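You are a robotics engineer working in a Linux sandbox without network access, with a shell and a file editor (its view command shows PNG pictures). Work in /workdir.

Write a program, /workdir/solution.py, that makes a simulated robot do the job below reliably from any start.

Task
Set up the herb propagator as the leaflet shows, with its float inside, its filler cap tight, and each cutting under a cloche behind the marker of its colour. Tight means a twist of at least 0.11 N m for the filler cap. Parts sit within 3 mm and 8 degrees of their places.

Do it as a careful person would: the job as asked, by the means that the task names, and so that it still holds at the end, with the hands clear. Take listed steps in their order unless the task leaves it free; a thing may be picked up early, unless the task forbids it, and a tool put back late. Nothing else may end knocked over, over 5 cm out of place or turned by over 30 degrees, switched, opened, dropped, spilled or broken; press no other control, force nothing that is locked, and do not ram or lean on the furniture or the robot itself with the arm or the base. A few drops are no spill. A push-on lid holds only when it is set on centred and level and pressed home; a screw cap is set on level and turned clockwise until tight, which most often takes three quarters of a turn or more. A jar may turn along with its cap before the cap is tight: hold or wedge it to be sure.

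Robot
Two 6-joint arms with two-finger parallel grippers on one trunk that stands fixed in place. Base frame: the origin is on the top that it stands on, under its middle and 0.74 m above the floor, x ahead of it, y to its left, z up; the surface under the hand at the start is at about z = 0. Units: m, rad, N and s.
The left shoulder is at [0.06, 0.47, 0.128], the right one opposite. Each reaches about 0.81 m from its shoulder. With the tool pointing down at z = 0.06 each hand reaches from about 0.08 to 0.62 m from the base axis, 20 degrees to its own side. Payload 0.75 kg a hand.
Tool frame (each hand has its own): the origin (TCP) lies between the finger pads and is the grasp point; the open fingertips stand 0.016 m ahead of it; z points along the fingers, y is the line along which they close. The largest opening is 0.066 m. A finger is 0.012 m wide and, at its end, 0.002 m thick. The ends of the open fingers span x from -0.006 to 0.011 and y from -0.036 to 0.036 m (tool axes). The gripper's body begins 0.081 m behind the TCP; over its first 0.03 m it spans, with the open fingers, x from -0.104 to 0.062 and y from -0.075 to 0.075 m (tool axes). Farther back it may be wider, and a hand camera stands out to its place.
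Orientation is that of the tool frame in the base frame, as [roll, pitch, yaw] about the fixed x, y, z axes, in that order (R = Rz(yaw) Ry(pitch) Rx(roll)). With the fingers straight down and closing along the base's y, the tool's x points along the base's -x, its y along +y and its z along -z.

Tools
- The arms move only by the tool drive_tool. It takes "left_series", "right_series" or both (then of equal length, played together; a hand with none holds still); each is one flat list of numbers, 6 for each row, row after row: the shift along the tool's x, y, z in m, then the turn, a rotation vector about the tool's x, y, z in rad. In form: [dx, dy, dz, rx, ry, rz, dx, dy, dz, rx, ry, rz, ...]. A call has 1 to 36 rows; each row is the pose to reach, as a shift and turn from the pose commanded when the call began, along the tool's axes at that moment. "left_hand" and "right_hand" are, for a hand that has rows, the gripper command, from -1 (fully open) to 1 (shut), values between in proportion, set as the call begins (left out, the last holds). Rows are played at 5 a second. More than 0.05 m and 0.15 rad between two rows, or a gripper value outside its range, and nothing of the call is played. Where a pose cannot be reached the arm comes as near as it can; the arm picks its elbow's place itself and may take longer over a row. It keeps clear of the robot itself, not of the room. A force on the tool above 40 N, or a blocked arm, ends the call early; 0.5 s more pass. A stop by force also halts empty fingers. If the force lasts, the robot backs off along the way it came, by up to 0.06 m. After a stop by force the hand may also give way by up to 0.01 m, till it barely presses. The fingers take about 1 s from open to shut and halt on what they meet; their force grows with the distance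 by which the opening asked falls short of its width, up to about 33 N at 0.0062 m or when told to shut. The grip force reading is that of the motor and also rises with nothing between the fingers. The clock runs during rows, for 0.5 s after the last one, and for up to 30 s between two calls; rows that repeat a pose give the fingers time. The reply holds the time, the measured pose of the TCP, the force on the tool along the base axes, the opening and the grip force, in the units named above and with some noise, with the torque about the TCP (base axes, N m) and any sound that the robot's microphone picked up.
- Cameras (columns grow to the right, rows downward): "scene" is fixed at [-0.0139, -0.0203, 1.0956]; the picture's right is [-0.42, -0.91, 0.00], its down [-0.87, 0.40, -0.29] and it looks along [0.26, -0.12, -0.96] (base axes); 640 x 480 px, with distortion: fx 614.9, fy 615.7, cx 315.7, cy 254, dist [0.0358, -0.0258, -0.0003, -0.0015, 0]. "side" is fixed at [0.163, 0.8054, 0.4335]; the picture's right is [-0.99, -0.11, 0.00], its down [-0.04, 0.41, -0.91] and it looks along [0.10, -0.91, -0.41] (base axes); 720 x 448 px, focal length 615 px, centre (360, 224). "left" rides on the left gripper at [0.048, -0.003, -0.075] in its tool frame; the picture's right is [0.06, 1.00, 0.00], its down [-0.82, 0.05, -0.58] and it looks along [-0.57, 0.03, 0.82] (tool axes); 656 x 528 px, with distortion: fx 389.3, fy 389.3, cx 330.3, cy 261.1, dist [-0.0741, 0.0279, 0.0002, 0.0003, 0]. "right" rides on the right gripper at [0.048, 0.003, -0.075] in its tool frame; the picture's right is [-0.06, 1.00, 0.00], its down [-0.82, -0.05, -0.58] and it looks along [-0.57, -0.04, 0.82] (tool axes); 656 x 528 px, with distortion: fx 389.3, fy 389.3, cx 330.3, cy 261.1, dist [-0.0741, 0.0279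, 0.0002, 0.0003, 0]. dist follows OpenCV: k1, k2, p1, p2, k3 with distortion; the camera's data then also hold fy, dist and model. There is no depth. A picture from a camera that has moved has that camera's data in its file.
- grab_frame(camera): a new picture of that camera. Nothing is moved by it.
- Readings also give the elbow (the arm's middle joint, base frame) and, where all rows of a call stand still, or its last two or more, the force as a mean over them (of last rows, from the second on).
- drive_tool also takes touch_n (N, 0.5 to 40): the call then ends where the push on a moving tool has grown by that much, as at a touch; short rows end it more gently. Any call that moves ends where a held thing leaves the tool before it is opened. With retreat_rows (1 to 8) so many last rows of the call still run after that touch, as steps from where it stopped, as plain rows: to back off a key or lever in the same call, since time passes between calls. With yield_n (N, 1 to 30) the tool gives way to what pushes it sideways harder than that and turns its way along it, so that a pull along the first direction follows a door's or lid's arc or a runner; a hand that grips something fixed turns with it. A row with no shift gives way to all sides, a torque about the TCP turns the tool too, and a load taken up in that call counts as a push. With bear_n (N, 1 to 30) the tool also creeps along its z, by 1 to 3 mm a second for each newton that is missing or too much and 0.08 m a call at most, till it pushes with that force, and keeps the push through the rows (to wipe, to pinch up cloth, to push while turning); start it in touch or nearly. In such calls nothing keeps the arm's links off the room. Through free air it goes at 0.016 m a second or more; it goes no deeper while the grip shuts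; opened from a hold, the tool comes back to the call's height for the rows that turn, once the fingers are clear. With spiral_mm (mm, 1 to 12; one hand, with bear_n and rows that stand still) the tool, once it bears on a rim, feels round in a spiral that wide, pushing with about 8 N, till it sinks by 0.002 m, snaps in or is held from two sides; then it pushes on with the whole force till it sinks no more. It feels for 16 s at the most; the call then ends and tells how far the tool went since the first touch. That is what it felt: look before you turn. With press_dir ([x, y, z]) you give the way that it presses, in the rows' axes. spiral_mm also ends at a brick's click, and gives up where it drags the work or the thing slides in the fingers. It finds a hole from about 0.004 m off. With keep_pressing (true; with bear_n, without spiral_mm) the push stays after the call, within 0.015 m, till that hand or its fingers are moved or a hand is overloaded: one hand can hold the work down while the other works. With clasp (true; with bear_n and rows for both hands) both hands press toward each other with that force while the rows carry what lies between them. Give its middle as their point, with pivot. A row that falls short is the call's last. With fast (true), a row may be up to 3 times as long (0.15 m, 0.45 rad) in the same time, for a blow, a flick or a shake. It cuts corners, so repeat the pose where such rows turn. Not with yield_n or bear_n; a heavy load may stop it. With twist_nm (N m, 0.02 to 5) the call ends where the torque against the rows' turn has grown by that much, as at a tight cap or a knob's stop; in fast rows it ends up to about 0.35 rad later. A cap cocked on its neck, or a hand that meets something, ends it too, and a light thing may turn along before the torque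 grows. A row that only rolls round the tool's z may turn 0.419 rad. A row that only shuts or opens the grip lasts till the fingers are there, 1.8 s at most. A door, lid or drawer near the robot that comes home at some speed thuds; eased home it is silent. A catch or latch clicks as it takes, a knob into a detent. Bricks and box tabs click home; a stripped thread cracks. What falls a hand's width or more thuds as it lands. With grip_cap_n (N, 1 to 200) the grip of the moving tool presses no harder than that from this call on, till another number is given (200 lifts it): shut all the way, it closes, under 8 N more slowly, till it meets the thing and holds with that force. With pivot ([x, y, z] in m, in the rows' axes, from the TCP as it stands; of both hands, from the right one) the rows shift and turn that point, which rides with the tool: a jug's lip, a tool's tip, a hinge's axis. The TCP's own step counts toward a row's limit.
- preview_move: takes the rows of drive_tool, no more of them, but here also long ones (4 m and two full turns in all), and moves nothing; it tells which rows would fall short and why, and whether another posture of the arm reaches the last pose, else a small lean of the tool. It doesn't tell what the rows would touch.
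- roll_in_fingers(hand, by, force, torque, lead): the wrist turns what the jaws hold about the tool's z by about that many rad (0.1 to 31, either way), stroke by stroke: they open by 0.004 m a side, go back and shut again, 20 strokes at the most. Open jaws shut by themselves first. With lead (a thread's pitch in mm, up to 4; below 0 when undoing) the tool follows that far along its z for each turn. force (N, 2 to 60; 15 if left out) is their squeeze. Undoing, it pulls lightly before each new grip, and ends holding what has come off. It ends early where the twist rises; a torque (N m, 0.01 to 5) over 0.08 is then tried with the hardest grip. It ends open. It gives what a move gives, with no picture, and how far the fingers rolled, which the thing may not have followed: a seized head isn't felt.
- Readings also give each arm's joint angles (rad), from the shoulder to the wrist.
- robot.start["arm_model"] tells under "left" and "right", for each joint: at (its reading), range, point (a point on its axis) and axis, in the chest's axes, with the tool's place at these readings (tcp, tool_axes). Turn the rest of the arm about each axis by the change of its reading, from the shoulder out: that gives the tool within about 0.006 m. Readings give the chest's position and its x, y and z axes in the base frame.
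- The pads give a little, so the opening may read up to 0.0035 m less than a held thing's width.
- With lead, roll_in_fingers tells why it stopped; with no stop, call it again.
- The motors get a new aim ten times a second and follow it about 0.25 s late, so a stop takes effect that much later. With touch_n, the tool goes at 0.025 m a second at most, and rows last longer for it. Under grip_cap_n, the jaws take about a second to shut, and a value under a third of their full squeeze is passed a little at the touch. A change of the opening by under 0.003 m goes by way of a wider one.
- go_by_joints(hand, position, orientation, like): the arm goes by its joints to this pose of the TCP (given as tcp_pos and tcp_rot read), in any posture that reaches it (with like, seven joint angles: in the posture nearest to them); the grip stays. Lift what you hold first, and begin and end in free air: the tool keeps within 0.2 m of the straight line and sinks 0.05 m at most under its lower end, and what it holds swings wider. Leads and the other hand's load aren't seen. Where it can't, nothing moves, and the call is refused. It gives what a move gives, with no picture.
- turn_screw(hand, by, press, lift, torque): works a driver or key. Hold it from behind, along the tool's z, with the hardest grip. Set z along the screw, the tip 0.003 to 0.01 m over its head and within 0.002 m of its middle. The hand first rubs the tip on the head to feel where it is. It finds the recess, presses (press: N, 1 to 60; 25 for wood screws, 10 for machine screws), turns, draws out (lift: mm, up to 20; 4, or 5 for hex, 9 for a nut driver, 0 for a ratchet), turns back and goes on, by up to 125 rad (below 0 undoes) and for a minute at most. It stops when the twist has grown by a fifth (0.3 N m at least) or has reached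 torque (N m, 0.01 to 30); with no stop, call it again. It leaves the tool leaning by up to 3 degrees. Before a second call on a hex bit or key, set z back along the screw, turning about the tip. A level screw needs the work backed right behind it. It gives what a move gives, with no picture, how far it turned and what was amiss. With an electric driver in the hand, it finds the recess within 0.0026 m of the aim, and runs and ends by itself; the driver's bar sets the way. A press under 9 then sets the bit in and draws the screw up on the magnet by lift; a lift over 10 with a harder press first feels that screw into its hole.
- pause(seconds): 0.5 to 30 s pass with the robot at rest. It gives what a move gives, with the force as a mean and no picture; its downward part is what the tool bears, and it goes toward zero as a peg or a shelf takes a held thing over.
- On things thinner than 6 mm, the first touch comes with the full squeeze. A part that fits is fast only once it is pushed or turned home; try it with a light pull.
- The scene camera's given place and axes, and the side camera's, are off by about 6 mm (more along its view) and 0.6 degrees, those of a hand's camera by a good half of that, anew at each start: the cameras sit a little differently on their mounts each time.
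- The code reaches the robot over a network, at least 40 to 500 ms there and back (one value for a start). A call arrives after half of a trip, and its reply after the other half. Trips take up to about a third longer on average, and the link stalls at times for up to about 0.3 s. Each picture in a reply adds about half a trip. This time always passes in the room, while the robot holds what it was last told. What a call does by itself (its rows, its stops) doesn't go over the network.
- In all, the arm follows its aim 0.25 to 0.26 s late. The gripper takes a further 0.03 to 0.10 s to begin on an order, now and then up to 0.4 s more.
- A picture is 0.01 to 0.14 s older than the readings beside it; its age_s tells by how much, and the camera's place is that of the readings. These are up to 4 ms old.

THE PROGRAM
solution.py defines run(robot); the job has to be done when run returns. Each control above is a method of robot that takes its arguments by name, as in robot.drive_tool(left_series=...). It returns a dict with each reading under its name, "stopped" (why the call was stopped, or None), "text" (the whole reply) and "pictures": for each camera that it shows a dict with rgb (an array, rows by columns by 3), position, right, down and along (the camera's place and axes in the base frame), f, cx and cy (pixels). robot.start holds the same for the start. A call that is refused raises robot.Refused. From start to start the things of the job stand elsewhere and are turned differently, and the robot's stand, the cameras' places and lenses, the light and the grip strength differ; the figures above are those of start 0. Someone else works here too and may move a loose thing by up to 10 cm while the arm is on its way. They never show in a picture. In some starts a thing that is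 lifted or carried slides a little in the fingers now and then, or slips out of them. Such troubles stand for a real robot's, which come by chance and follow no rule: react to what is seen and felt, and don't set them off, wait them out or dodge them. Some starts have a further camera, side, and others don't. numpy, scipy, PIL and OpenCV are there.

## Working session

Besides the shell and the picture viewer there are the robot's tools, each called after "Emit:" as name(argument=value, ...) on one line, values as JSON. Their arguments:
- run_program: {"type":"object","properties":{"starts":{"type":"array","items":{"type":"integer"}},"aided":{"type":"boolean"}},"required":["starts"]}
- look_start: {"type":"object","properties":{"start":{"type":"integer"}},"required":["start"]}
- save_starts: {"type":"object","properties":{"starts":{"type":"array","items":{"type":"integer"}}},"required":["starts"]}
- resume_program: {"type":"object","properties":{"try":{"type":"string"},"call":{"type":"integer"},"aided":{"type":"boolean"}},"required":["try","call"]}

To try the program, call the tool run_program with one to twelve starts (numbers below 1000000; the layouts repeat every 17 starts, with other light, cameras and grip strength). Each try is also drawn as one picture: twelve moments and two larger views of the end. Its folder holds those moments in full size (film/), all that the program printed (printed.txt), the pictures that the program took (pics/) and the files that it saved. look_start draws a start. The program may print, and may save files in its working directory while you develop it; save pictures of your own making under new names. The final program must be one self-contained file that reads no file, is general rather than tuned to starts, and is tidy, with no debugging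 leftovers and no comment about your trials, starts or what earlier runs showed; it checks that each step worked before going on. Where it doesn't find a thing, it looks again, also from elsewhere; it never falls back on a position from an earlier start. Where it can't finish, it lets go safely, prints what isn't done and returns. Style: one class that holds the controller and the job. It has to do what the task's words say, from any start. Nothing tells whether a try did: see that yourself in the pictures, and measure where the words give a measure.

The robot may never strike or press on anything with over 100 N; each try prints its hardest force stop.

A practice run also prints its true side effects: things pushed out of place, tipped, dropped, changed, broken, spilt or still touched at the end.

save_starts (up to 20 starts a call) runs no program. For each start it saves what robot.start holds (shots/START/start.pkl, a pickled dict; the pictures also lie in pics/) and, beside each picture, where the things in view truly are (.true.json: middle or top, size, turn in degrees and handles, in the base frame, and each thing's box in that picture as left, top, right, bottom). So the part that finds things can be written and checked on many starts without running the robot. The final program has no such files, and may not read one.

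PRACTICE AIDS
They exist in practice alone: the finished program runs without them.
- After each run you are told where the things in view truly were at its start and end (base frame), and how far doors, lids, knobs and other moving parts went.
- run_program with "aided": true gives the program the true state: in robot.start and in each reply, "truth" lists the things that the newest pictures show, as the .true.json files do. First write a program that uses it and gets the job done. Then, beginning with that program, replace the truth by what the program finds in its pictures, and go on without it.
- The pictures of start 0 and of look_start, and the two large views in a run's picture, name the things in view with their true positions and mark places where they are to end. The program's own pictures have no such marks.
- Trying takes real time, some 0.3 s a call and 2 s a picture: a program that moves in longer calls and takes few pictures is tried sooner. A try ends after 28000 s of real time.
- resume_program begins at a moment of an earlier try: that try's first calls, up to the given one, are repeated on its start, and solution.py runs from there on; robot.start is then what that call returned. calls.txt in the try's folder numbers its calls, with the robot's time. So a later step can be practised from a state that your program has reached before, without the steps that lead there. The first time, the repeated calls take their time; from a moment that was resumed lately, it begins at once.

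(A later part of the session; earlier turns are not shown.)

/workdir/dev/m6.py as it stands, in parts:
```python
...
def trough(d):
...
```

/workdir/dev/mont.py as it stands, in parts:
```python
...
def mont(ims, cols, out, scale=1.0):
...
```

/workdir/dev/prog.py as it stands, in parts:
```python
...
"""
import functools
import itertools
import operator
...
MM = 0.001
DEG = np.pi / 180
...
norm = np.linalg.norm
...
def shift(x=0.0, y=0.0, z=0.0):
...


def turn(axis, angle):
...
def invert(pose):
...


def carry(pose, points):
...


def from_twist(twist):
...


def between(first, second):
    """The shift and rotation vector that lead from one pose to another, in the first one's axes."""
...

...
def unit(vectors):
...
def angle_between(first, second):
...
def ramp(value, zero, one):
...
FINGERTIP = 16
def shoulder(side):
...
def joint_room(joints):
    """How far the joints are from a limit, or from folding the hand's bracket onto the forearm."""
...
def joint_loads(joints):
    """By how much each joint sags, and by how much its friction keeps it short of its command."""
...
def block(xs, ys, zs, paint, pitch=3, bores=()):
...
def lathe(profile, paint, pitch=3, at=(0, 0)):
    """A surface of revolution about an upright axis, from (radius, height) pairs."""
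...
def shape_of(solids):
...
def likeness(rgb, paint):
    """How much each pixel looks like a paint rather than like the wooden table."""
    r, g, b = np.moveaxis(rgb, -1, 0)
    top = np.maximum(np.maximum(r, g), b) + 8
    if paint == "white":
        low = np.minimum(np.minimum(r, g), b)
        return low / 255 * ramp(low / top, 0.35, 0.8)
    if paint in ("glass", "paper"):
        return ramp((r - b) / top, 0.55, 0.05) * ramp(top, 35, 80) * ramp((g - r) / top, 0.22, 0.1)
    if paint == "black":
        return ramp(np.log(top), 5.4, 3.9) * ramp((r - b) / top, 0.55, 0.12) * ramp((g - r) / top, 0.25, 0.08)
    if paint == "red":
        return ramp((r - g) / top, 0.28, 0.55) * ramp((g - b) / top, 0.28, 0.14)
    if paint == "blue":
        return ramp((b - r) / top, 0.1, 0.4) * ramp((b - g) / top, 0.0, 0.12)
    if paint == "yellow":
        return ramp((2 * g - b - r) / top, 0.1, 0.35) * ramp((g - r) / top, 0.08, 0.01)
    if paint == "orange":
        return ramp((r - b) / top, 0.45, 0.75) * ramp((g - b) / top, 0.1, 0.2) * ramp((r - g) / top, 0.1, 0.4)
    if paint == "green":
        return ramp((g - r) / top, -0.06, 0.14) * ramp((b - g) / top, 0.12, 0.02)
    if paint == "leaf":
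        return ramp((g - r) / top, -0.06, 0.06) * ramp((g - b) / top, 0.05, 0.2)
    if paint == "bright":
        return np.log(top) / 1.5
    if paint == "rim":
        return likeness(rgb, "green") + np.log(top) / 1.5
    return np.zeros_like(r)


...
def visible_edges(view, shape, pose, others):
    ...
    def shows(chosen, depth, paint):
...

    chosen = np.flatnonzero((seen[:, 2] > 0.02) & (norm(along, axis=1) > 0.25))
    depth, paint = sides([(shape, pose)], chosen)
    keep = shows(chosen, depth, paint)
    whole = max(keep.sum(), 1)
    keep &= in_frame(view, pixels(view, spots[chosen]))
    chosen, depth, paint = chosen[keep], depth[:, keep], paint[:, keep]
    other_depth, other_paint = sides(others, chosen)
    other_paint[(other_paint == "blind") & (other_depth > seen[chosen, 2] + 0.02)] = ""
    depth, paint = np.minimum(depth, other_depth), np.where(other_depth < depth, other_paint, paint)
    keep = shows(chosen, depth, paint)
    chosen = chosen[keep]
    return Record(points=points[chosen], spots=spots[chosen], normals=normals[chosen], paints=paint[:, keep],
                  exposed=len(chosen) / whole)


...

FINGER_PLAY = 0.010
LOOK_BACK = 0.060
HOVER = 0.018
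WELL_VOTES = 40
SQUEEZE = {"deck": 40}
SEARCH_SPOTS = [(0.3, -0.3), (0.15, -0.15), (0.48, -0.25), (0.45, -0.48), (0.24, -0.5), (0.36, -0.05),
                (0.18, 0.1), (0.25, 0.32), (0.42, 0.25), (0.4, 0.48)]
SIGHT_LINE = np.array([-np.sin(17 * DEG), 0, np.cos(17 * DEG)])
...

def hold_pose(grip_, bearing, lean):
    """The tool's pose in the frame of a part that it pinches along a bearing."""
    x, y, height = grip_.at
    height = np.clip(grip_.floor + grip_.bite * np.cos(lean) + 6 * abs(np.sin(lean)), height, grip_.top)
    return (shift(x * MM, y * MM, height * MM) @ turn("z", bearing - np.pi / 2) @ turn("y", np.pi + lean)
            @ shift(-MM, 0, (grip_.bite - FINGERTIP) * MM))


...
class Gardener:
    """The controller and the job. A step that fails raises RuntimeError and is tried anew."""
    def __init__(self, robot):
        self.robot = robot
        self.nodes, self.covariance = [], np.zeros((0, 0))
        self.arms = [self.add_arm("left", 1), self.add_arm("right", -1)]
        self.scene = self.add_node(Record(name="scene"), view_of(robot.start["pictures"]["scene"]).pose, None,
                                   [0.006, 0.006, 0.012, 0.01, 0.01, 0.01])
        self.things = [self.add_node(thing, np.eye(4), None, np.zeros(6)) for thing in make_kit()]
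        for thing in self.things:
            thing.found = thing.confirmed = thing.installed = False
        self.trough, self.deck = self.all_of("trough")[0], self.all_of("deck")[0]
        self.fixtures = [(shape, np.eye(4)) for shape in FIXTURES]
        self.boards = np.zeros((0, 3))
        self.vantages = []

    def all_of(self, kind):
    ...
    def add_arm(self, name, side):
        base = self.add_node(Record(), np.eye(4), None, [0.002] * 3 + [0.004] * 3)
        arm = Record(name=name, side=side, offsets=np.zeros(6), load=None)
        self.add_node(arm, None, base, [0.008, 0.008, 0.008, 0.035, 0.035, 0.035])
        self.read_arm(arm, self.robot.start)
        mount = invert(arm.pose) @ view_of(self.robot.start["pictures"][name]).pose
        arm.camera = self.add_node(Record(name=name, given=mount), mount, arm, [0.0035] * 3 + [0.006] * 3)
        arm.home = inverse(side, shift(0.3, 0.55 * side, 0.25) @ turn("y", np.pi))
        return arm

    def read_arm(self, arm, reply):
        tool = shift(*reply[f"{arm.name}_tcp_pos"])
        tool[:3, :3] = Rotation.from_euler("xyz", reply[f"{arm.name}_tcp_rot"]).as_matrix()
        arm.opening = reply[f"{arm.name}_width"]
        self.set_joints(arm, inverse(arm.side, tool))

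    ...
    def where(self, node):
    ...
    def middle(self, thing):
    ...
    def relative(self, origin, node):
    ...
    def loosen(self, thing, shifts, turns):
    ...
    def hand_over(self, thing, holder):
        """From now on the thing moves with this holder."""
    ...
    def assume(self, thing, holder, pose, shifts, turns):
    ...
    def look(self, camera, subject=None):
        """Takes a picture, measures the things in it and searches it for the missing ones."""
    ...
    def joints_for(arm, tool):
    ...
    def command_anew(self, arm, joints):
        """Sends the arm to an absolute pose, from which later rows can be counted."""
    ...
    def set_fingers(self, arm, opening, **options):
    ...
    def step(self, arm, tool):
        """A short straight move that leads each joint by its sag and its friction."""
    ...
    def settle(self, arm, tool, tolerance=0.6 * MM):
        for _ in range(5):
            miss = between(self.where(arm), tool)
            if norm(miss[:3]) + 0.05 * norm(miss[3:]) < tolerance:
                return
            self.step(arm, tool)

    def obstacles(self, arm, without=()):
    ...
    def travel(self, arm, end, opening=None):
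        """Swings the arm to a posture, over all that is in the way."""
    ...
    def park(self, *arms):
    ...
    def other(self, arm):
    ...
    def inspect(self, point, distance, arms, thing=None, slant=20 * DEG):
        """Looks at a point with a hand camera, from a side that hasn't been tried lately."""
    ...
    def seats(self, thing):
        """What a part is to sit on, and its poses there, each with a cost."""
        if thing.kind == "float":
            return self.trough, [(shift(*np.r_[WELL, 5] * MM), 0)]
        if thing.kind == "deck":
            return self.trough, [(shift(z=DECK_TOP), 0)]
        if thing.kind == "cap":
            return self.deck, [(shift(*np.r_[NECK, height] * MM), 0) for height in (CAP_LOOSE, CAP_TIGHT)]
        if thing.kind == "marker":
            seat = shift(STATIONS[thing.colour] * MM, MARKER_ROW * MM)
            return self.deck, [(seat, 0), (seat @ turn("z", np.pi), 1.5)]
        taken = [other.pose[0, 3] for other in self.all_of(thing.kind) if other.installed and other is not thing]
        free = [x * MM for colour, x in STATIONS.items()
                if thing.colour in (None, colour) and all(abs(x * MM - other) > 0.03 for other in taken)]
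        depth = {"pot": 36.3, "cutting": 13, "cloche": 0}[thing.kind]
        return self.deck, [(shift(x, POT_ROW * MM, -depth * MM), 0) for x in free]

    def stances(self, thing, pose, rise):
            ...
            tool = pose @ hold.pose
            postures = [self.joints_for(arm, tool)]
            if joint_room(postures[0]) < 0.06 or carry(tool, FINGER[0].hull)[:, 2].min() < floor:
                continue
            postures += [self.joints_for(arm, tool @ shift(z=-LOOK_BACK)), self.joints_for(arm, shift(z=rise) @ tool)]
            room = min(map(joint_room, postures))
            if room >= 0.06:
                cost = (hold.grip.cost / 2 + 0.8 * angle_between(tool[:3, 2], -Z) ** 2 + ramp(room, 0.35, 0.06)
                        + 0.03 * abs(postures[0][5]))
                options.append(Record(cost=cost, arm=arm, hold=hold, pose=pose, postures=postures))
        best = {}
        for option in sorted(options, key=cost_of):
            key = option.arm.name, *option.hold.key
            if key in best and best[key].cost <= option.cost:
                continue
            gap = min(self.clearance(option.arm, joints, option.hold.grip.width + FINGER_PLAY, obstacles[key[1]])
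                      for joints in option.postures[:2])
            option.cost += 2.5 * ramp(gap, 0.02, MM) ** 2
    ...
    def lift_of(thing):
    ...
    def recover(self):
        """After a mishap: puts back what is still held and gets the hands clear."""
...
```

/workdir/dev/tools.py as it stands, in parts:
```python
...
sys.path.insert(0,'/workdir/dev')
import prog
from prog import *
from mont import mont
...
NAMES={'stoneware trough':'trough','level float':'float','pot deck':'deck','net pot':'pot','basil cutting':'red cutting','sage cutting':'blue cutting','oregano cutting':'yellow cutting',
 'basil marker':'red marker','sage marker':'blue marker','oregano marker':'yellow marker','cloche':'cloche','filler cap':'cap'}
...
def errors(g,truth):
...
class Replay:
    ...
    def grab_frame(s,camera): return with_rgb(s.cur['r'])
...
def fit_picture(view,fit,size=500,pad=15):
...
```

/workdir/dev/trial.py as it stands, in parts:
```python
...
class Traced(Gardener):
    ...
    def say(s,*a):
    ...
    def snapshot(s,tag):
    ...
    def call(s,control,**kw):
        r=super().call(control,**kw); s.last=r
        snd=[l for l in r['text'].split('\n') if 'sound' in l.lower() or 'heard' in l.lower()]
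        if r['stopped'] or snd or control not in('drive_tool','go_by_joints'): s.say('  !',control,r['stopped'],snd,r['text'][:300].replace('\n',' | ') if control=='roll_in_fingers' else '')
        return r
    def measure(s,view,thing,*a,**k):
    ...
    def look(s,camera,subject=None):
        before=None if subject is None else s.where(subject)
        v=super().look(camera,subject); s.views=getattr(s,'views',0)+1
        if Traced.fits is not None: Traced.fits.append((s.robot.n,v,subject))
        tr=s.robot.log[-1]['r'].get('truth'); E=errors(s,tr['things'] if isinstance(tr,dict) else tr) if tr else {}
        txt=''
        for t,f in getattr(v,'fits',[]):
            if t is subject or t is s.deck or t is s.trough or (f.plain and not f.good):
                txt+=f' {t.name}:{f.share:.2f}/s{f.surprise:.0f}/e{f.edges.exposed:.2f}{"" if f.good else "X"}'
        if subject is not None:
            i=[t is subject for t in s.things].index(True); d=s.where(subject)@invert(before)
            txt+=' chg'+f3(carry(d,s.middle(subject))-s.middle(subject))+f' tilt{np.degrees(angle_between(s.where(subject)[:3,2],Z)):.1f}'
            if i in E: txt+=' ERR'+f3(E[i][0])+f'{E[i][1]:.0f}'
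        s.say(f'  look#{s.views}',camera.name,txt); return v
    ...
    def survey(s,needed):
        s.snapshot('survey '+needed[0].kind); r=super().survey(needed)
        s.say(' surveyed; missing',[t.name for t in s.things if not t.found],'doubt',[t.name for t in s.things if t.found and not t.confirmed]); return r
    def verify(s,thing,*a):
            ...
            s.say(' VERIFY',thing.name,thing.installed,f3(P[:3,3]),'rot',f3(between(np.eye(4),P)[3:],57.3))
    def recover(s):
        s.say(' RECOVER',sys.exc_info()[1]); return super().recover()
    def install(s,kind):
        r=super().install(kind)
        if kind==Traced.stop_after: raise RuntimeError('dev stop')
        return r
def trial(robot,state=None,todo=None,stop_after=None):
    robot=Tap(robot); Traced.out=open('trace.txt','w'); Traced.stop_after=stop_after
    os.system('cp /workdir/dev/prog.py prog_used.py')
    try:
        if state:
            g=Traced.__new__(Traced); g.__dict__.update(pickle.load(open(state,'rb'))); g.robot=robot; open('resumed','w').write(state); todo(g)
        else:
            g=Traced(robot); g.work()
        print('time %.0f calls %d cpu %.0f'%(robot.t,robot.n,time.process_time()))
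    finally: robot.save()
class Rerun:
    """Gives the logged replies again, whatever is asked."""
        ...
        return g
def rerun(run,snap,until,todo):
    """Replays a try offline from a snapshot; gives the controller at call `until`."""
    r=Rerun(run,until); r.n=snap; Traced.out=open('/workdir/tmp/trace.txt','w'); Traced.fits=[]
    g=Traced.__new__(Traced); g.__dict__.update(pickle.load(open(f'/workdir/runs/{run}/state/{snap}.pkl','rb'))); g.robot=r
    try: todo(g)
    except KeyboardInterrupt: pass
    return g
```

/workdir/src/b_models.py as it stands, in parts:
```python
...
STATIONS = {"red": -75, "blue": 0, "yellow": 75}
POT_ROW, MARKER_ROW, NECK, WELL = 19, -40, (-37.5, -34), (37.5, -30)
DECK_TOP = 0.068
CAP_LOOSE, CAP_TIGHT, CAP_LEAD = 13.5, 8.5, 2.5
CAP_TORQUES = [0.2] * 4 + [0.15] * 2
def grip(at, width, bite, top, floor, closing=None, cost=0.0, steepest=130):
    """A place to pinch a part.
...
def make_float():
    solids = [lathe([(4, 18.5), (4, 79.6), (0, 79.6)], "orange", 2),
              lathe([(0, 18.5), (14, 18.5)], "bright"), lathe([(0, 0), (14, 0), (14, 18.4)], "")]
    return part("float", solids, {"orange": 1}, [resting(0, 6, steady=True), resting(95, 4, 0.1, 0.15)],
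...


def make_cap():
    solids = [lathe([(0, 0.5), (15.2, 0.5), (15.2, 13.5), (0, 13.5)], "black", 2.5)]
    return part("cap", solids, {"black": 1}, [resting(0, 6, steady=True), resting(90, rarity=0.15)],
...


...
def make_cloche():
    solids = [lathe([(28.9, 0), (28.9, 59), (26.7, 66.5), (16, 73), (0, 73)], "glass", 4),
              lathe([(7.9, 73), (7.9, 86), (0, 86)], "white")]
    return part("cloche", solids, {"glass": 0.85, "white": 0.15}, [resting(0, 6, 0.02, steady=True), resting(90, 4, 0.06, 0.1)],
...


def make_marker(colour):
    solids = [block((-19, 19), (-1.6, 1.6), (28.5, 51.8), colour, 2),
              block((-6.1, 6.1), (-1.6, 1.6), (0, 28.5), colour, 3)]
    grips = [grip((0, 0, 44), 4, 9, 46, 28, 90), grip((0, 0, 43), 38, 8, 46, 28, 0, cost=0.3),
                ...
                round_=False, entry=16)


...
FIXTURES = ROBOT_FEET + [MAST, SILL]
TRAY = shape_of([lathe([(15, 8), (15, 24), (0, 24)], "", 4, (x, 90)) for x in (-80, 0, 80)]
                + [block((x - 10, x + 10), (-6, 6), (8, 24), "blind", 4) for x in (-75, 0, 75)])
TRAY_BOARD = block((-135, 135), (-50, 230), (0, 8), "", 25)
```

View /workdir/tmp/m.png

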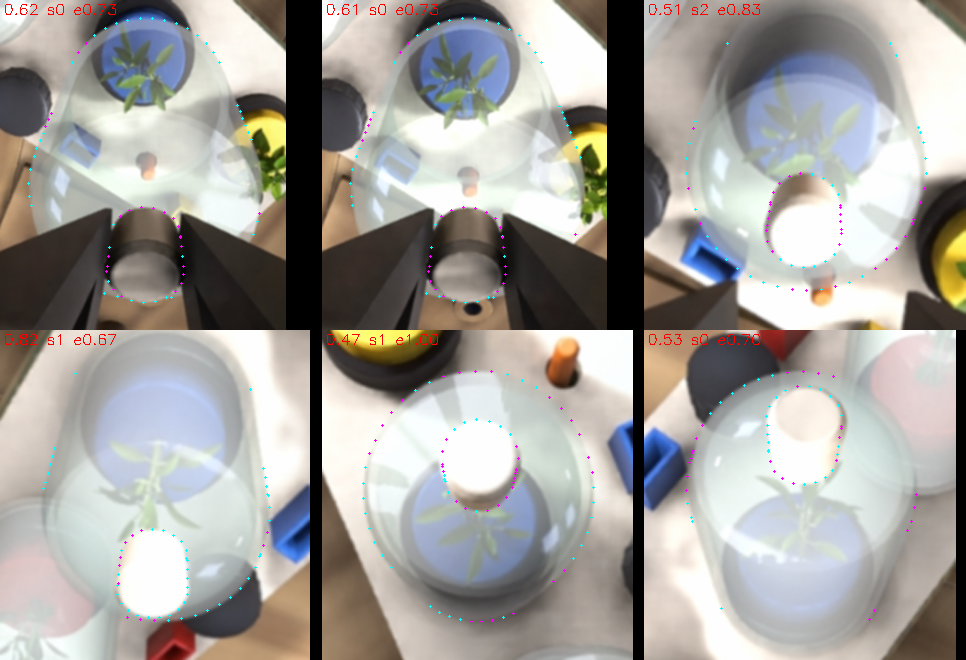

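```bash
cd /workdir; cat > dev/ed.py <<'EOF'
def sub(path,*pairs):
    path='/workdir/src/'+path if '/' not in path else path
    s=open(path).read()
    for a,b in zip(pairs[::2],pairs[1::2]):
        assert s.count(a)==1,(s.count(a),a)
        s=s.replace(a,b)
    open(path,'w').write(s)
EOF
python - <<'EOF'
import sys; sys.path.insert(0,'dev')
from ed import sub
sub('c_vision.py','''    if paint == "bright":''','''    if paint == "warm":
        return np.clip(5 * (r - g) / top, -0.7, 0.7)
    if paint == "bright":''',
'''    other_paint[(other_paint == "blind") & (other_depth > seen[chosen, 2] + 0.02)] = ""
    depth, paint = np.minimum(depth, other_depth), np.where(other_depth < depth, other_paint, paint)
''','''    other_paint[(other_paint == "blind") & (other_depth > seen[chosen, 2] + 0.02)] = ""
    other_paint[other_paint == "rim"] = "green"
    other_depth += 2 * MM
    depth, paint = np.minimum(depth, other_depth), np.where(other_depth < depth, other_paint, paint)
    paint[(paint == "white") & (paint[::-1] == "glass")] = "warm"
''')
sub('b_models.py','''[(4, 18.5), (4, 79.6), (0, 79.6)], "orange", 2),
              lathe([(0, 18.5), (14, 18.5)], "bright"), lathe([(0, 0), (14, 0), (14, 18.4)], "")]''','''[(3.95, 18), (3.95, 79), (0, 79)], "orange", 2),
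              lathe([(0, 18), (13.9, 18)], "bright"), lathe([(0, 0), (13.9, 0), (13.9, 17.9)], "")]''',
'(15.2, 0.5), (15.2, 13.5), (0, 13.5)','(15.05, 0.5), (15.05, 13.2), (0, 13.2)',
'''[(28.9, 0), (28.9, 59), (26.7, 66.5), (16, 73), (0, 73)], "glass", 4),
              lathe([(7.9, 73), (7.9, 86), (0, 86)], "white")]''','''[(28.8, 0), (28.8, 58.5), (26.6, 66), (16, 72.5), (0, 72.5)], "glass", 4),
              lathe([(7.85, 72.5), (7.85, 85.3), (0, 85.3)], "white")]''',
'block((-19, 19), (-1.6, 1.6), (28.5, 51.8), colour, 2)','block((-18.85, 18.85), (-1.6, 1.6), (28.3, 51.3), colour, 2)',
'(0, 28.5), colour, 3)','(0, 28.3), colour, 3)',
'= 13.5, 8.5, 2.5','= 14.5, 9.5, 2.5',
'''TRAY = shape_of([lathe([(15, 8), (15, 24), (0, 24)], "", 4, (x, 90)) for x in (-80, 0, 80)]
                + [block((x - 10, x + 10), (-6, 6), (8, 24), "blind", 4) for x in (-75, 0, 75)])
TRAY_BOARD = block((-135, 135), (-50, 230), (0, 8), "", 25)
''','''BOARDS = [
    Record(ground=block((-135, 135), (-50, 230), (0, 8), "", 25),
           packed=[("marker", x, 0) for x in (-75, 0, 75)] + [("cutting", x, 90) for x in (-80, 0, 80)],
           holders=shape_of([lathe([(15, 8), (15, 24), (0, 24)], "", 4, (x, 90)) for x in (-80, 0, 80)]
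                            + [block((x - 10, x + 10), (-6, 6), (8, 24), "blind", 4) for x in (-75, 0, 75)])),
    Record(ground=block((-135, 135), (-215, 65), (0, 8), "", 25),
           packed=[("deck", 0, 0), ("float", -85, -175), ("cap", -85, -115),
                   ("cloche", 80, -185), ("cloche", -11, -146), ("cloche", 76, -97)],
           holders=shape_of([lathe([(18.5, 8), (18.5, 16), (15.5, 16)], "", 4, (-85, -175))]
                            + [block((x - 5, x + 5), (-49, 49), (8, 24), "", 4) for x in (-40, 40)]))]
''')
sub('e_filter.py','''        arm.opening = reply[f"{arm.name}_width"]
''','''        arm.opening, arm.force = reply[f"{arm.name}_width"], np.array(reply[f"{arm.name}_force"])
''',
'''            thing.found = thing.confirmed = thing.installed = False
        self.trough, self.deck = self.all_of("trough")[0], self.all_of("deck")[0]
''','''            thing.found = thing.confirmed = thing.installed = False
            thing.placings = 0
        self.trough, self.deck, self.cap = (self.all_of(kind)[0] for kind in ("trough", "deck", "cap"))
''',
'''        self.vantages = []
''','''        self.vantages, self.failed_grasps = [], []
        self.prepared = self.cap_tight = self.checked = False
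''',
'load=None)','load=None, gauged=False)')
sub('f_motion.py','''        for _ in range(5):
            miss = between(self.where(arm), tool)
            if norm(miss[:3]) + 0.05 * norm(miss[3:]) < tolerance:
''','''        """Corrects the hand's pose. Its height, in which the joints stick most, matters least."""
        point = arm.load.pose[:3, 3] if arm.load else FINGERTIP * MM * Z
        for _ in range(5):
            miss = (carry(self.where(arm), point) - carry(tool, point)) * (1, 1, 0.25)
            if np.hypot(norm(miss), 0.05 * norm(between(self.where(arm), tool)[3:])) < tolerance:
''')
sub('g_plan.py','np.r_[WELL, 5]','np.r_[WELL, 5.5]','"cutting": 13','"cutting": 14',
'''                        + 0.03 * abs(postures[0][5]))
''','''                        + 0.03 * abs(postures[0][5]) + 1.5 * sum(kinship(tool, old) for old in self.failed_grasps))
''')
sub('d_reach.py','''def hold_pose(''','''def kinship(tool, other):
    """How alike two grasps are, from 0 to 1."""
    return (ramp(norm(tool[:3, 3] - other[:3, 3]), 0.03, 0.01) * ramp(abs(tool[:3, 1] @ other[:3, 1]), 0.7, 1)
            * ramp(tool[:3, 2] @ other[:3, 2], 0.7, 1))


def hold_pose(''','FINGER_PLAY = ','ORDER = ("float", "deck", "cap", "pot", "cutting", "cloche", "marker")\nFINGER_PLAY = ')
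EOF
cat > src/h_job.py <<'EOF'

    # ------------------------------------------------------------ handling

    def advance(self, arm, goal):
        """Feels its way to a pose in short steps; gives the distance that is left where it is held up."""
        way = goal[:3, 3] - self.where(arm)[:3, 3]
        left, way, stalls = norm(way), unit(way), 0
        while left > 0.7 * MM and stalls < 2:
            stride = min(left, 4.5 * MM)
            self.step(arm, shift(*way * (stride - left)) @ goal)
            gain = left - way @ (goal[:3, 3] - self.where(arm)[:3, 3])
            left, stalls = left - gain, stalls + 1 if gain < 0.3 * stride else 0
            if arm.force[2] > FIRM_TOUCH:
                break
        return left

    def close_in(self, arm, thing, hold):
        """Brings the open fingers round a thing, checking on the way that it is still there."""
        self.park(self.other(arm))
        planned = self.middle(thing)
        self.travel(arm, self.joints_for(arm, self.where(thing) @ hold.pose @ shift(z=-LOOK_BACK)),
                    hold.grip.width + FINGER_PLAY)
        for _ in range(2):
            self.look(arm.camera, thing)
            if not thing.confirmed or norm(self.middle(thing) - planned) > 8 * MM:
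                raise RuntimeError(f"the {thing.name} isn't where it was")
            arm.engaged = True
            self.settle(arm, self.where(thing) @ hold.pose @ shift(z=-0.024), MM)
        if self.advance(arm, self.where(thing) @ hold.pose) > 3 * MM:
            self.give_up_grasp(arm, thing, "met something on their way to")

    def give_up_grasp(self, arm, thing, mishap):
        thing.confirmed = False
        self.failed_grasps.append(self.where(arm))
        raise RuntimeError(f"the fingers {mishap} the {thing.name}")

    def fetch(self, plan):
        arm, thing, grip_ = plan.arm, plan.thing, plan.hold.grip
        self.close_in(arm, thing, plan.hold)
        self.set_fingers(arm, 0, grip_cap_n=SQUEEZE.get(thing.kind, 18))
        arm.grasp = arm.opening
        if not -4 * MM < arm.grasp - grip_.width < 3 * MM:
            self.set_fingers(arm, grip_.width + FINGER_PLAY)
            self.give_up_grasp(arm, thing, f"closed to {arm.grasp / MM:.1f} mm on")
        lift, thing.taken_from = self.lift_of(thing), self.where(thing)
        held = invert(self.where(arm)) @ self.where(thing)
        pinch = carry(held, plan.hold.pose[:3, 3] + plan.hold.pose[:3, 2] * (FINGERTIP - grip_.bite) * MM)
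        squared = from_twist(np.r_[pinch * (1, 0, 1), np.cross(held[:3, :3] @ plan.hold.pose[:3, 1], Y)])
        self.assume(thing, arm, squared @ shift(*-pinch) @ held, MM, 0.025)
        arm.load = thing
        self.step(arm, shift(z=lift) @ self.where(arm))
        self.check_load(arm)

    def check_load(self, arm):
        """Makes sure that the load is still in the fingers and measures how it sits there."""
        if arm.opening < 0.6 * arm.grasp:
            raise RuntimeError(f"the {arm.load.name} slipped out of the fingers")
        self.look(arm.camera, arm.load)

    def deliver(self, arm, support, goal):
        """Lowers the load to a pose, which goes with its support's, and lets go of it."""
        thing, seat = arm.load, invert(self.where(support)) @ goal

        def above(height):
            return shift(z=height) @ self.where(support) @ seat @ invert(thing.pose)

        self.travel(arm, self.joints_for(arm, above(thing.entry + HOVER)))
        for _ in range(3):
            for _ in range(2):
                self.check_load(arm)
                self.settle(arm, above(thing.entry + 5 * MM), 0.8 * MM)
            if thing.kind == "cloche" and self.advance(arm, above(3 * MM)) < 2 * MM:
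                self.check_load(arm)
                self.settle(arm, above(2 * MM), 0.5 * MM)
            if self.advance(arm, above(-1.5 * MM)) < 5 * MM or not support:
                break
            self.step(arm, above(thing.entry + HOVER))
            self.loosen(thing, 2 * MM, 0.05)
        else:
            raise RuntimeError(f"the {thing.name} doesn't go into its place")
        self.hand_over(thing, support)
        self.loosen(thing, 1.5 * MM, min(0.05, 2 * MM / thing.shape.radius))
        self.let_go(arm)

    def let_go(self, arm):
        arm.load = None
        self.set_fingers(arm, arm.opening + FINGER_PLAY)
        self.back_off(arm)

    def back_off(self, arm):
        """Draws the hand straight back. What it has touched may have shifted the deck within its play."""
        arm.engaged = False
        self.loosen(self.deck, [0.4 * MM, 0.4 * MM, 0], [0, 0, 0.004])
        for distance in (LOOK_BACK, LOOK_BACK / 2):
            tool = self.where(arm) @ shift(z=-distance)
            if joint_room(self.joints_for(arm, tool)) > 0:
                self.step(arm, tool)
                break

    def misfit(self, thing):
        """How far a part is from its seat, as a share of what is allowed."""
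        support, seats = self.seats(thing)
        pose, shares = self.relative(support, thing)[0], []
        for seat, _ in seats:
            off = carry(pose, thing.shape.middle) - carry(seat, thing.shape.middle)
            off[2] -= np.clip(off[2], -2.5 * MM, MM)
            turned = angle_between(pose[:3, 2], Z) if thing.round else norm(between(seat, pose)[3:])
            shares.append(max(norm(off) / (3 * MM), turned / (8 * DEG)))
        return min(shares)

    def verify(self, thing, arm, allowed=1.0):
        """Measures a part in its seat, from further sides while there is doubt."""
        thing.installed = False
        sightings = self.look(arm.camera, thing).shows(thing)
        for _ in range(3):
            if sightings >= 2 and not allowed - 0.3 < self.misfit(thing) < allowed + 1:
                break
            view = self.inspect(self.middle(thing), 0.13 + thing.shape.radius, [arm], thing, 35 * DEG)
            sightings += view.shows(thing)
        if not sightings:
            self.lose(thing)
            raise RuntimeError(f"the {thing.name} doesn't show in its place")
        if self.misfit(thing) > allowed:
            raise RuntimeError(f"the {thing.name} doesn't sit right")
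        thing.installed = True

    def lose(self, thing):
        self.hand_over(thing, None)
        thing.found = thing.confirmed = thing.installed = False

    def clear_hands(self):
        """After a mishap: puts back what is still held and draws the hands away."""
        for arm in self.arms:
            if arm.load and arm.opening < 0.6 * arm.grasp:
                self.lose(arm.load)
                arm.load = None
            if arm.load:
                self.deliver(arm, None, arm.load.taken_from)
            elif arm.engaged:
                self.back_off(arm)

    # ------------------------------------------------------------ the job

    def nearest_arm(self, point):
        arm = min(self.arms, key=lambda arm: norm(point - shoulder(arm.side)))
        self.park(self.other(arm))
        return arm

    def survey(self, needed):
        """Looks about until the needed things, and all that are in doubt, have been seen twice alike."""
        places, tries = [None, *SEARCH_SPOTS, None], []
        while True:
            doubtful = [thing for thing in self.things if thing.found and not thing.confirmed
                        and thing.kind != "leaflet" and tries.count(id(thing)) < 4]
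            if doubtful:
                thing = min(doubtful, key=lambda thing: (thing is not self.trough, -self.middle(thing)[1]))
                tries.append(id(thing))
                point = self.middle(thing)
                self.inspect(point, 0.2 + thing.shape.radius, [self.nearest_arm(point)], thing)
            elif all(thing.found for thing in needed) or not places:
                return
            elif (place := places.pop(0)) is None:
                self.park(*self.arms)
                self.look(self.scene)
            else:
                self.inspect(np.r_[place, 0.02], 0.34, [self.nearest_arm(np.r_[place, 0])])

    def study(self, arm, thing, count):
        """Looks at a large part from several sides, which pins down both the part and the arm's errors."""
        self.park(self.other(arm))
        for number in range(count):
            self.inspect(self.middle(thing), 0.26, [arm], thing, (15 + number % 2 * 15) * DEG)
        arm.gauged = True

    def note_board(self, board):
        """Finds a board from the parts that stand as they were packed, and enters its holders as obstacles."""
        packed, seen = np.transpose([(complex(x, y) * MM, complex(*self.where(thing)[:2, 3]))
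                                     for kind, x, y in board.packed for thing in self.all_of(kind)])
        guesses = []
        for i, j in itertools.combinations(range(len(seen)), 2):
            yaw = np.angle(seen[j] - seen[i]) - np.angle(packed[j] - packed[i])
            origins = seen - packed * np.exp(1j * yaw)
            votes = ramp(np.abs(origins - origins[i]), 0.025, 0).sum()
            guesses.append((votes, shift(origins[i].real, origins[i].imag) @ turn("z", yaw)))
        pose = max(guesses, key=first_of)[1]
        self.fixtures.append((board.holders, pose))
        self.boards = np.vstack([self.boards, carry(pose, board.ground.skin)])
        return pose

    def prepare(self):
        self.survey(self.things)
        for thing in (self.trough, self.deck):
            if not thing.found:
                raise RuntimeError(f"the {thing.name} isn't to be seen")
        arm = self.nearest_arm(self.middle(self.deck))
        self.study(arm, self.deck, 3)
        self.study(arm, self.trough, 2)
        if not self.trough.confirmed or self.trough.well_votes < WELL_VOTES / 2:
            raise RuntimeError("the trough's well doesn't show")
        tray, _ = map(self.note_board, BOARDS)
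        for marker in self.all_of("marker"):
            if marker.pose[:3, 1] @ tray[:3, 1] < -0.5:
                self.assume(marker, None, marker.pose @ turn("z", np.pi), 2 * MM, 0.03)
        self.prepared = self.trough.installed = True

    def install(self, waiting):
        """Carries one of the waiting parts to its place, or to where it can be gripped better."""
        self.survey(waiting)
        if not any(thing.found for thing in waiting):
            raise RuntimeError(f"the {waiting[0].name} isn't to be seen")
        plan = self.plan([thing for thing in waiting if thing.found])
        arm, thing = plan.arm, plan.thing
        if not arm.gauged:
            self.study(arm, self.deck, 4)
        self.fetch(plan)
        self.deliver(arm, plan.support, plan.goal)
        if not plan.support:
            thing.confirmed = False
            return
        thing.placings += 1
        self.verify(thing, arm, min(1.0, 0.5 + 0.1 * thing.placings) if thing.kind == "cloche" else 1.0)
        if thing is self.deck:
            self.hand_over(self.deck, None)
            self.hand_over(self.trough, self.deck)

    def tighten(self):
        """Screws the cap down till the twist rises, centring the hand anew after each few strokes."""
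        cap = self.cap
        stances = [stance for stance in self.stances(cap, self.where(cap), 0).values() if stance.hold.key[1] == 0]
        if not stances:
            raise RuntimeError("no hand can turn the cap")
        stance = min(stances, key=cost_of)
        arm = stance.arm
        if not arm.gauged:
            self.study(arm, self.deck, 4)
        self.close_in(arm, cap, stance.hold)
        for torque in CAP_TORQUES:
            reply = self.call("roll_in_fingers", hand=arm.name, by=4.6, force=15, torque=torque, lead=CAP_LEAD)
            self.command_anew(arm, arm.joints - joint_loads(arm.joints)[0])
            sunk = reply["fingers rolled"] / (2 * np.pi) * CAP_LEAD * MM
            cap.pose[2, 3] = max(cap.pose[2, 3] - sunk, CAP_TIGHT * MM)
            if reply["stopped"]:
                break
            tool = self.where(cap) @ stance.hold.pose
            self.settle(arm, tool @ turn("z", between(tool, self.where(arm))[5]), MM)
        self.back_off(arm)
        self.loosen(cap, [0.5 * MM, 0.5 * MM, 3 * MM], 0.03)
        self.verify(cap, arm)
        if "twist" not in str(reply["stopped"]) or cap.pose[2, 3] > (CAP_LOOSE + CAP_TIGHT) / 2 * MM:
            raise RuntimeError("the cap isn't tight yet")
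        self.cap_tight = True

    def check_over(self):
        """Measures once more the parts that later work could have disturbed."""
        for thing in self.all_of("cloche") + self.all_of("marker"):
            arm = self.nearest_arm(self.middle(self.deck))
            self.loosen(thing, [MM, MM, 0.3 * MM], 0.01)
            view = self.inspect(self.middle(thing), 0.13 + thing.shape.radius, [arm], thing, 30 * DEG)
            if not view.shows(thing) or self.misfit(thing) > 0.8:
                self.verify(thing, arm, 0.9 if thing.kind == "cloche" else 1.0)
        self.checked = True

    def undone(self):
        """What is still to do, in the leaflet's order, as pairs of a description and a step."""
        steps = [] if self.prepared else [("find the parts", self.prepare)]
        for kind in ORDER:
            waiting = [thing for thing in self.all_of(kind) if not thing.installed]
            steps += [(f"put the {thing.name} in", functools.partial(self.install, waiting)) for thing in waiting]
            if kind == "cap" and not self.cap_tight:
                steps.append(("tighten the cap", self.tighten))
        return steps if self.checked else steps + [("check it all over", self.check_over)]

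    def stand_down(self, arm):
        """Sets down what the hand still holds on whatever is under it, and takes the hand away."""
        with contextlib.suppress(RuntimeError, self.robot.Refused):
            if arm.load:
                self.advance(arm, shift(z=-self.where(arm)[2, 3]) @ self.where(arm))
        with contextlib.suppress(RuntimeError, self.robot.Refused):
            if arm.engaged:
                self.let_go(arm)
            self.park(arm)

    def work(self):
        for arm in self.arms:
            self.command_anew(arm, arm.home)
        attempts = collections.Counter()
        while (steps := self.undone()) and attempts[len(steps)] < ATTEMPTS:
            attempts[len(steps)] += 1
            try:
                self.clear_hands()
                steps[0][1]()
            except (RuntimeError, self.robot.Refused) as trouble:
                print(f"Setback: {trouble}.")
        for arm in self.arms:
            self.stand_down(arm)
        print(f"Not done: {', '.join(text for text, _ in steps)}." if steps else "The propagator is set up.")


def run(robot):
    Gardener(robot).work()
EOF
python - <<'EOF'
import sys; sys.path.insert(0,'dev')
from ed import sub
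sub('a_geometry.py','import functools\n','import collections\nimport contextlib\nimport functools\n')
sub('d_reach.py','WELL_VOTES = 40\n','WELL_VOTES = 40\nFIRM_TOUCH = 9\nATTEMPTS = 8\n')
sub('e_filter.py','gauged=False)','gauged=False, engaged=False)')
sub('/workdir/dev/trial.py','''        s.snapshot('survey '+needed[0].kind); r=super().survey(needed)
        s.say(' surveyed; missing',[t.name for t in s.things if not t.found],'doubt',[t.name for t in s.things if t.found and not t.confirmed]); return r''',
'''        r=super().survey(needed); M=[t.name for t in s.things if not t.found],[t.name for t in s.things[1:] if t.found and not t.confirmed]
        if any(M): s.say(' SURVEY missing, doubt',*M)''',
'''    def recover(s):
        s.say(' RECOVER',sys.exc_info()[1]); return super().recover()
    def install(s,kind):
        r=super().install(kind)
        if kind==Traced.stop_after: raise RuntimeError('dev stop')
        return r
''','''    def clear_hands(s):
        s.snapshot(s.undone()[0][0]); prog.print=lambda *a:(s.say(' TROUBLE',*a),isinstance(s.robot,Tap) and print(s.robot.n,*a)); return super().clear_hands()
    def undone(s):
        U=super().undone()
        return [] if Traced.stop_after and U and Traced.stop_after in U[0][0] else U
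''',''',snd,r['text'][:300].replace('\\n',' | ') if control=='roll_in_fingers' else '')''',''',snd,r.get('fingers rolled',''))''',
"open('resumed','w').write(state); todo(g)","open('resumed','w').write(state); (todo or go_on)(g)",
"def trial(",'''def go_on(g):
    real=g.command_anew; n=[0]
    def skip(*a):
        n[0]+=1
        if n[0]==2: del g.command_anew
    g.command_anew=skip; g.work()
def grade(T):
    """Worst offsets from the truth list."""
    by=lambda n:[x for x in T if NAMES.get(x['name'])==n]; out=[]
    if not by('deck') or not by('trough'): return 'no deck in view'
    def rel(x,ref):
        d=(np.array(x['centre'])-ref['centre'])*1e3; return turn('z',-ref['yaw']*DEG)[:3,:3]@d
    D,TR=by('deck')[0],by('trough')[0]
    want=[('deck',TR,(0,0,41)),('float',TR,(37.5,-30,15)),('cap',D,(-37.5,-34,13))]
    for c,x in STATIONS.items(): want+=[('pot',D,(x,19,-16)),(c+' cutting',D,(x,19,19)),('cloche',D,(x,19,39)),(c+' marker',D,(x,-40,22))]
    for n,ref,p in want:
        e,tilt=min([(norm(rel(x,ref)-p),x['tilt']) for x in by(n)],default=(999,0))
        if e>2 or tilt>5: out.append(f'{n} {e:.1f}/{tilt}')
    return ', '.join(out) or 'all within 2 mm'
def trial(''',
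"        print('time %.0f",'''        if 'truth' in robot.start: print('GRADE',grade(robot.grab_frame(camera='scene')['truth']))
        print('time %.0f''',
"def rerun(run,snap,until,todo):","def rerun(run,snap,until,todo=go_on):",
"    r=Rerun(run,until); r.n=snap;","    if snap is None: snap=max(int(f[:-4]) for f in os.listdir(f'/workdir/runs/{run}/state') if int(f[:-4])<until)\n    r=Rerun(run,until); r.n=snap;")
EOF
cat > dev/t_fit.py <<'EOF'
"""t_fit.py run until [last n]  -- replays and shows the subject's last fits."""
from trial import *
run,until=sys.argv[1],int(sys.argv[2]); n=int(sys.argv[3]) if len(sys.argv)>3 else 6
g=rerun(run,None,until); ims=[]
for call,v,subject in Traced.fits:
    F=[f for t,f in getattr(v,'fits',[]) if t is subject]
    if F: ims.append(fit_picture(v,F[-1],300,25))
mont(ims[-n:],3 if n in(3,5,6) else 4,'/workdir/tmp/m.png')
EOF
cat > dev/t_ov.py <<'EOF'
"""t_ov.py run:until[:thing] ...  -- replays and overlays the last view."""
from trial import *
ims=[]
for a in sys.argv[1:]:
    run,until,*name=a.split(':'); g=rerun(run,None,int(until)); v=Traced.fits[-1][1]
    ims+=[v.picture]+[fit_picture(v,f,520,25) for t,f in getattr(v,'fits',[]) if t.name in name][-1:]
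mont(ims,2,'/workdir/tmp/m.png',.8)
EOF
sed -i 's/if Traced.fits is not None: Traced.fits.append((s.robot.n,v,subject))/if Traced.fits is not None: Traced.fits.append((s.robot.n,v,subject)); v.picture=overlay(s,v,1)/' dev/trial.py
./build.sh; cat > solution.py <<'EOF'
import sys; sys.path.insert(0,'/workdir/dev')
from trial import *
def run(robot):
    trial(robot)
EOF
cp solution.py dev/sol_trial.py; cd dev; python -m pyflakes prog.py 2>&1 | head; python - <<'EOF'
from trial import *
# replay the start of an old run to catch slips of the pen
Traced.out=open('/workdir/tmp/trace.txt','w')
g=Traced(Rerun('016_start1',120))
try: g.work()
except KeyboardInterrupt: pass
print([(p[:2,3],np.degrees(np.arctan2(p[1,0],p[0,0]))) for s,p in g.fixtures[-2:]], g.trough.well_votes)
EOF
grep -E "VERIFY|TROUB|PLAN" ../tmp/trace.txt
```

```text
python3.13: No module named pyflakes
diverged at 50
[(array([ 0.177, -0.26 ]), np.float64(-96.20393454319726)), (array([0.338, 0.267]), np.float64(-86.46137725729452))] 40.0
  32   80.9  PLAN float left (0, 0, 0) 0.0 seat [158 341 46]
```

```bash
cd /workdir; python - <<'EOF'
import sys; sys.path.insert(0,'dev')
from ed import sub
sub('/workdir/dev/tools.py','import prog\n','''import os,importlib.util
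if os.environ.get('PROG'):
    _s=importlib.util.spec_from_file_location('prog',f"/workdir/runs/{os.environ['PROG']}/prog_used.py"); sys.modules['prog']=importlib.util.module_from_spec(_s); _s.loader.exec_module(sys.modules['prog'])
import prog
''')
EOF
```

```text
(no output)
```

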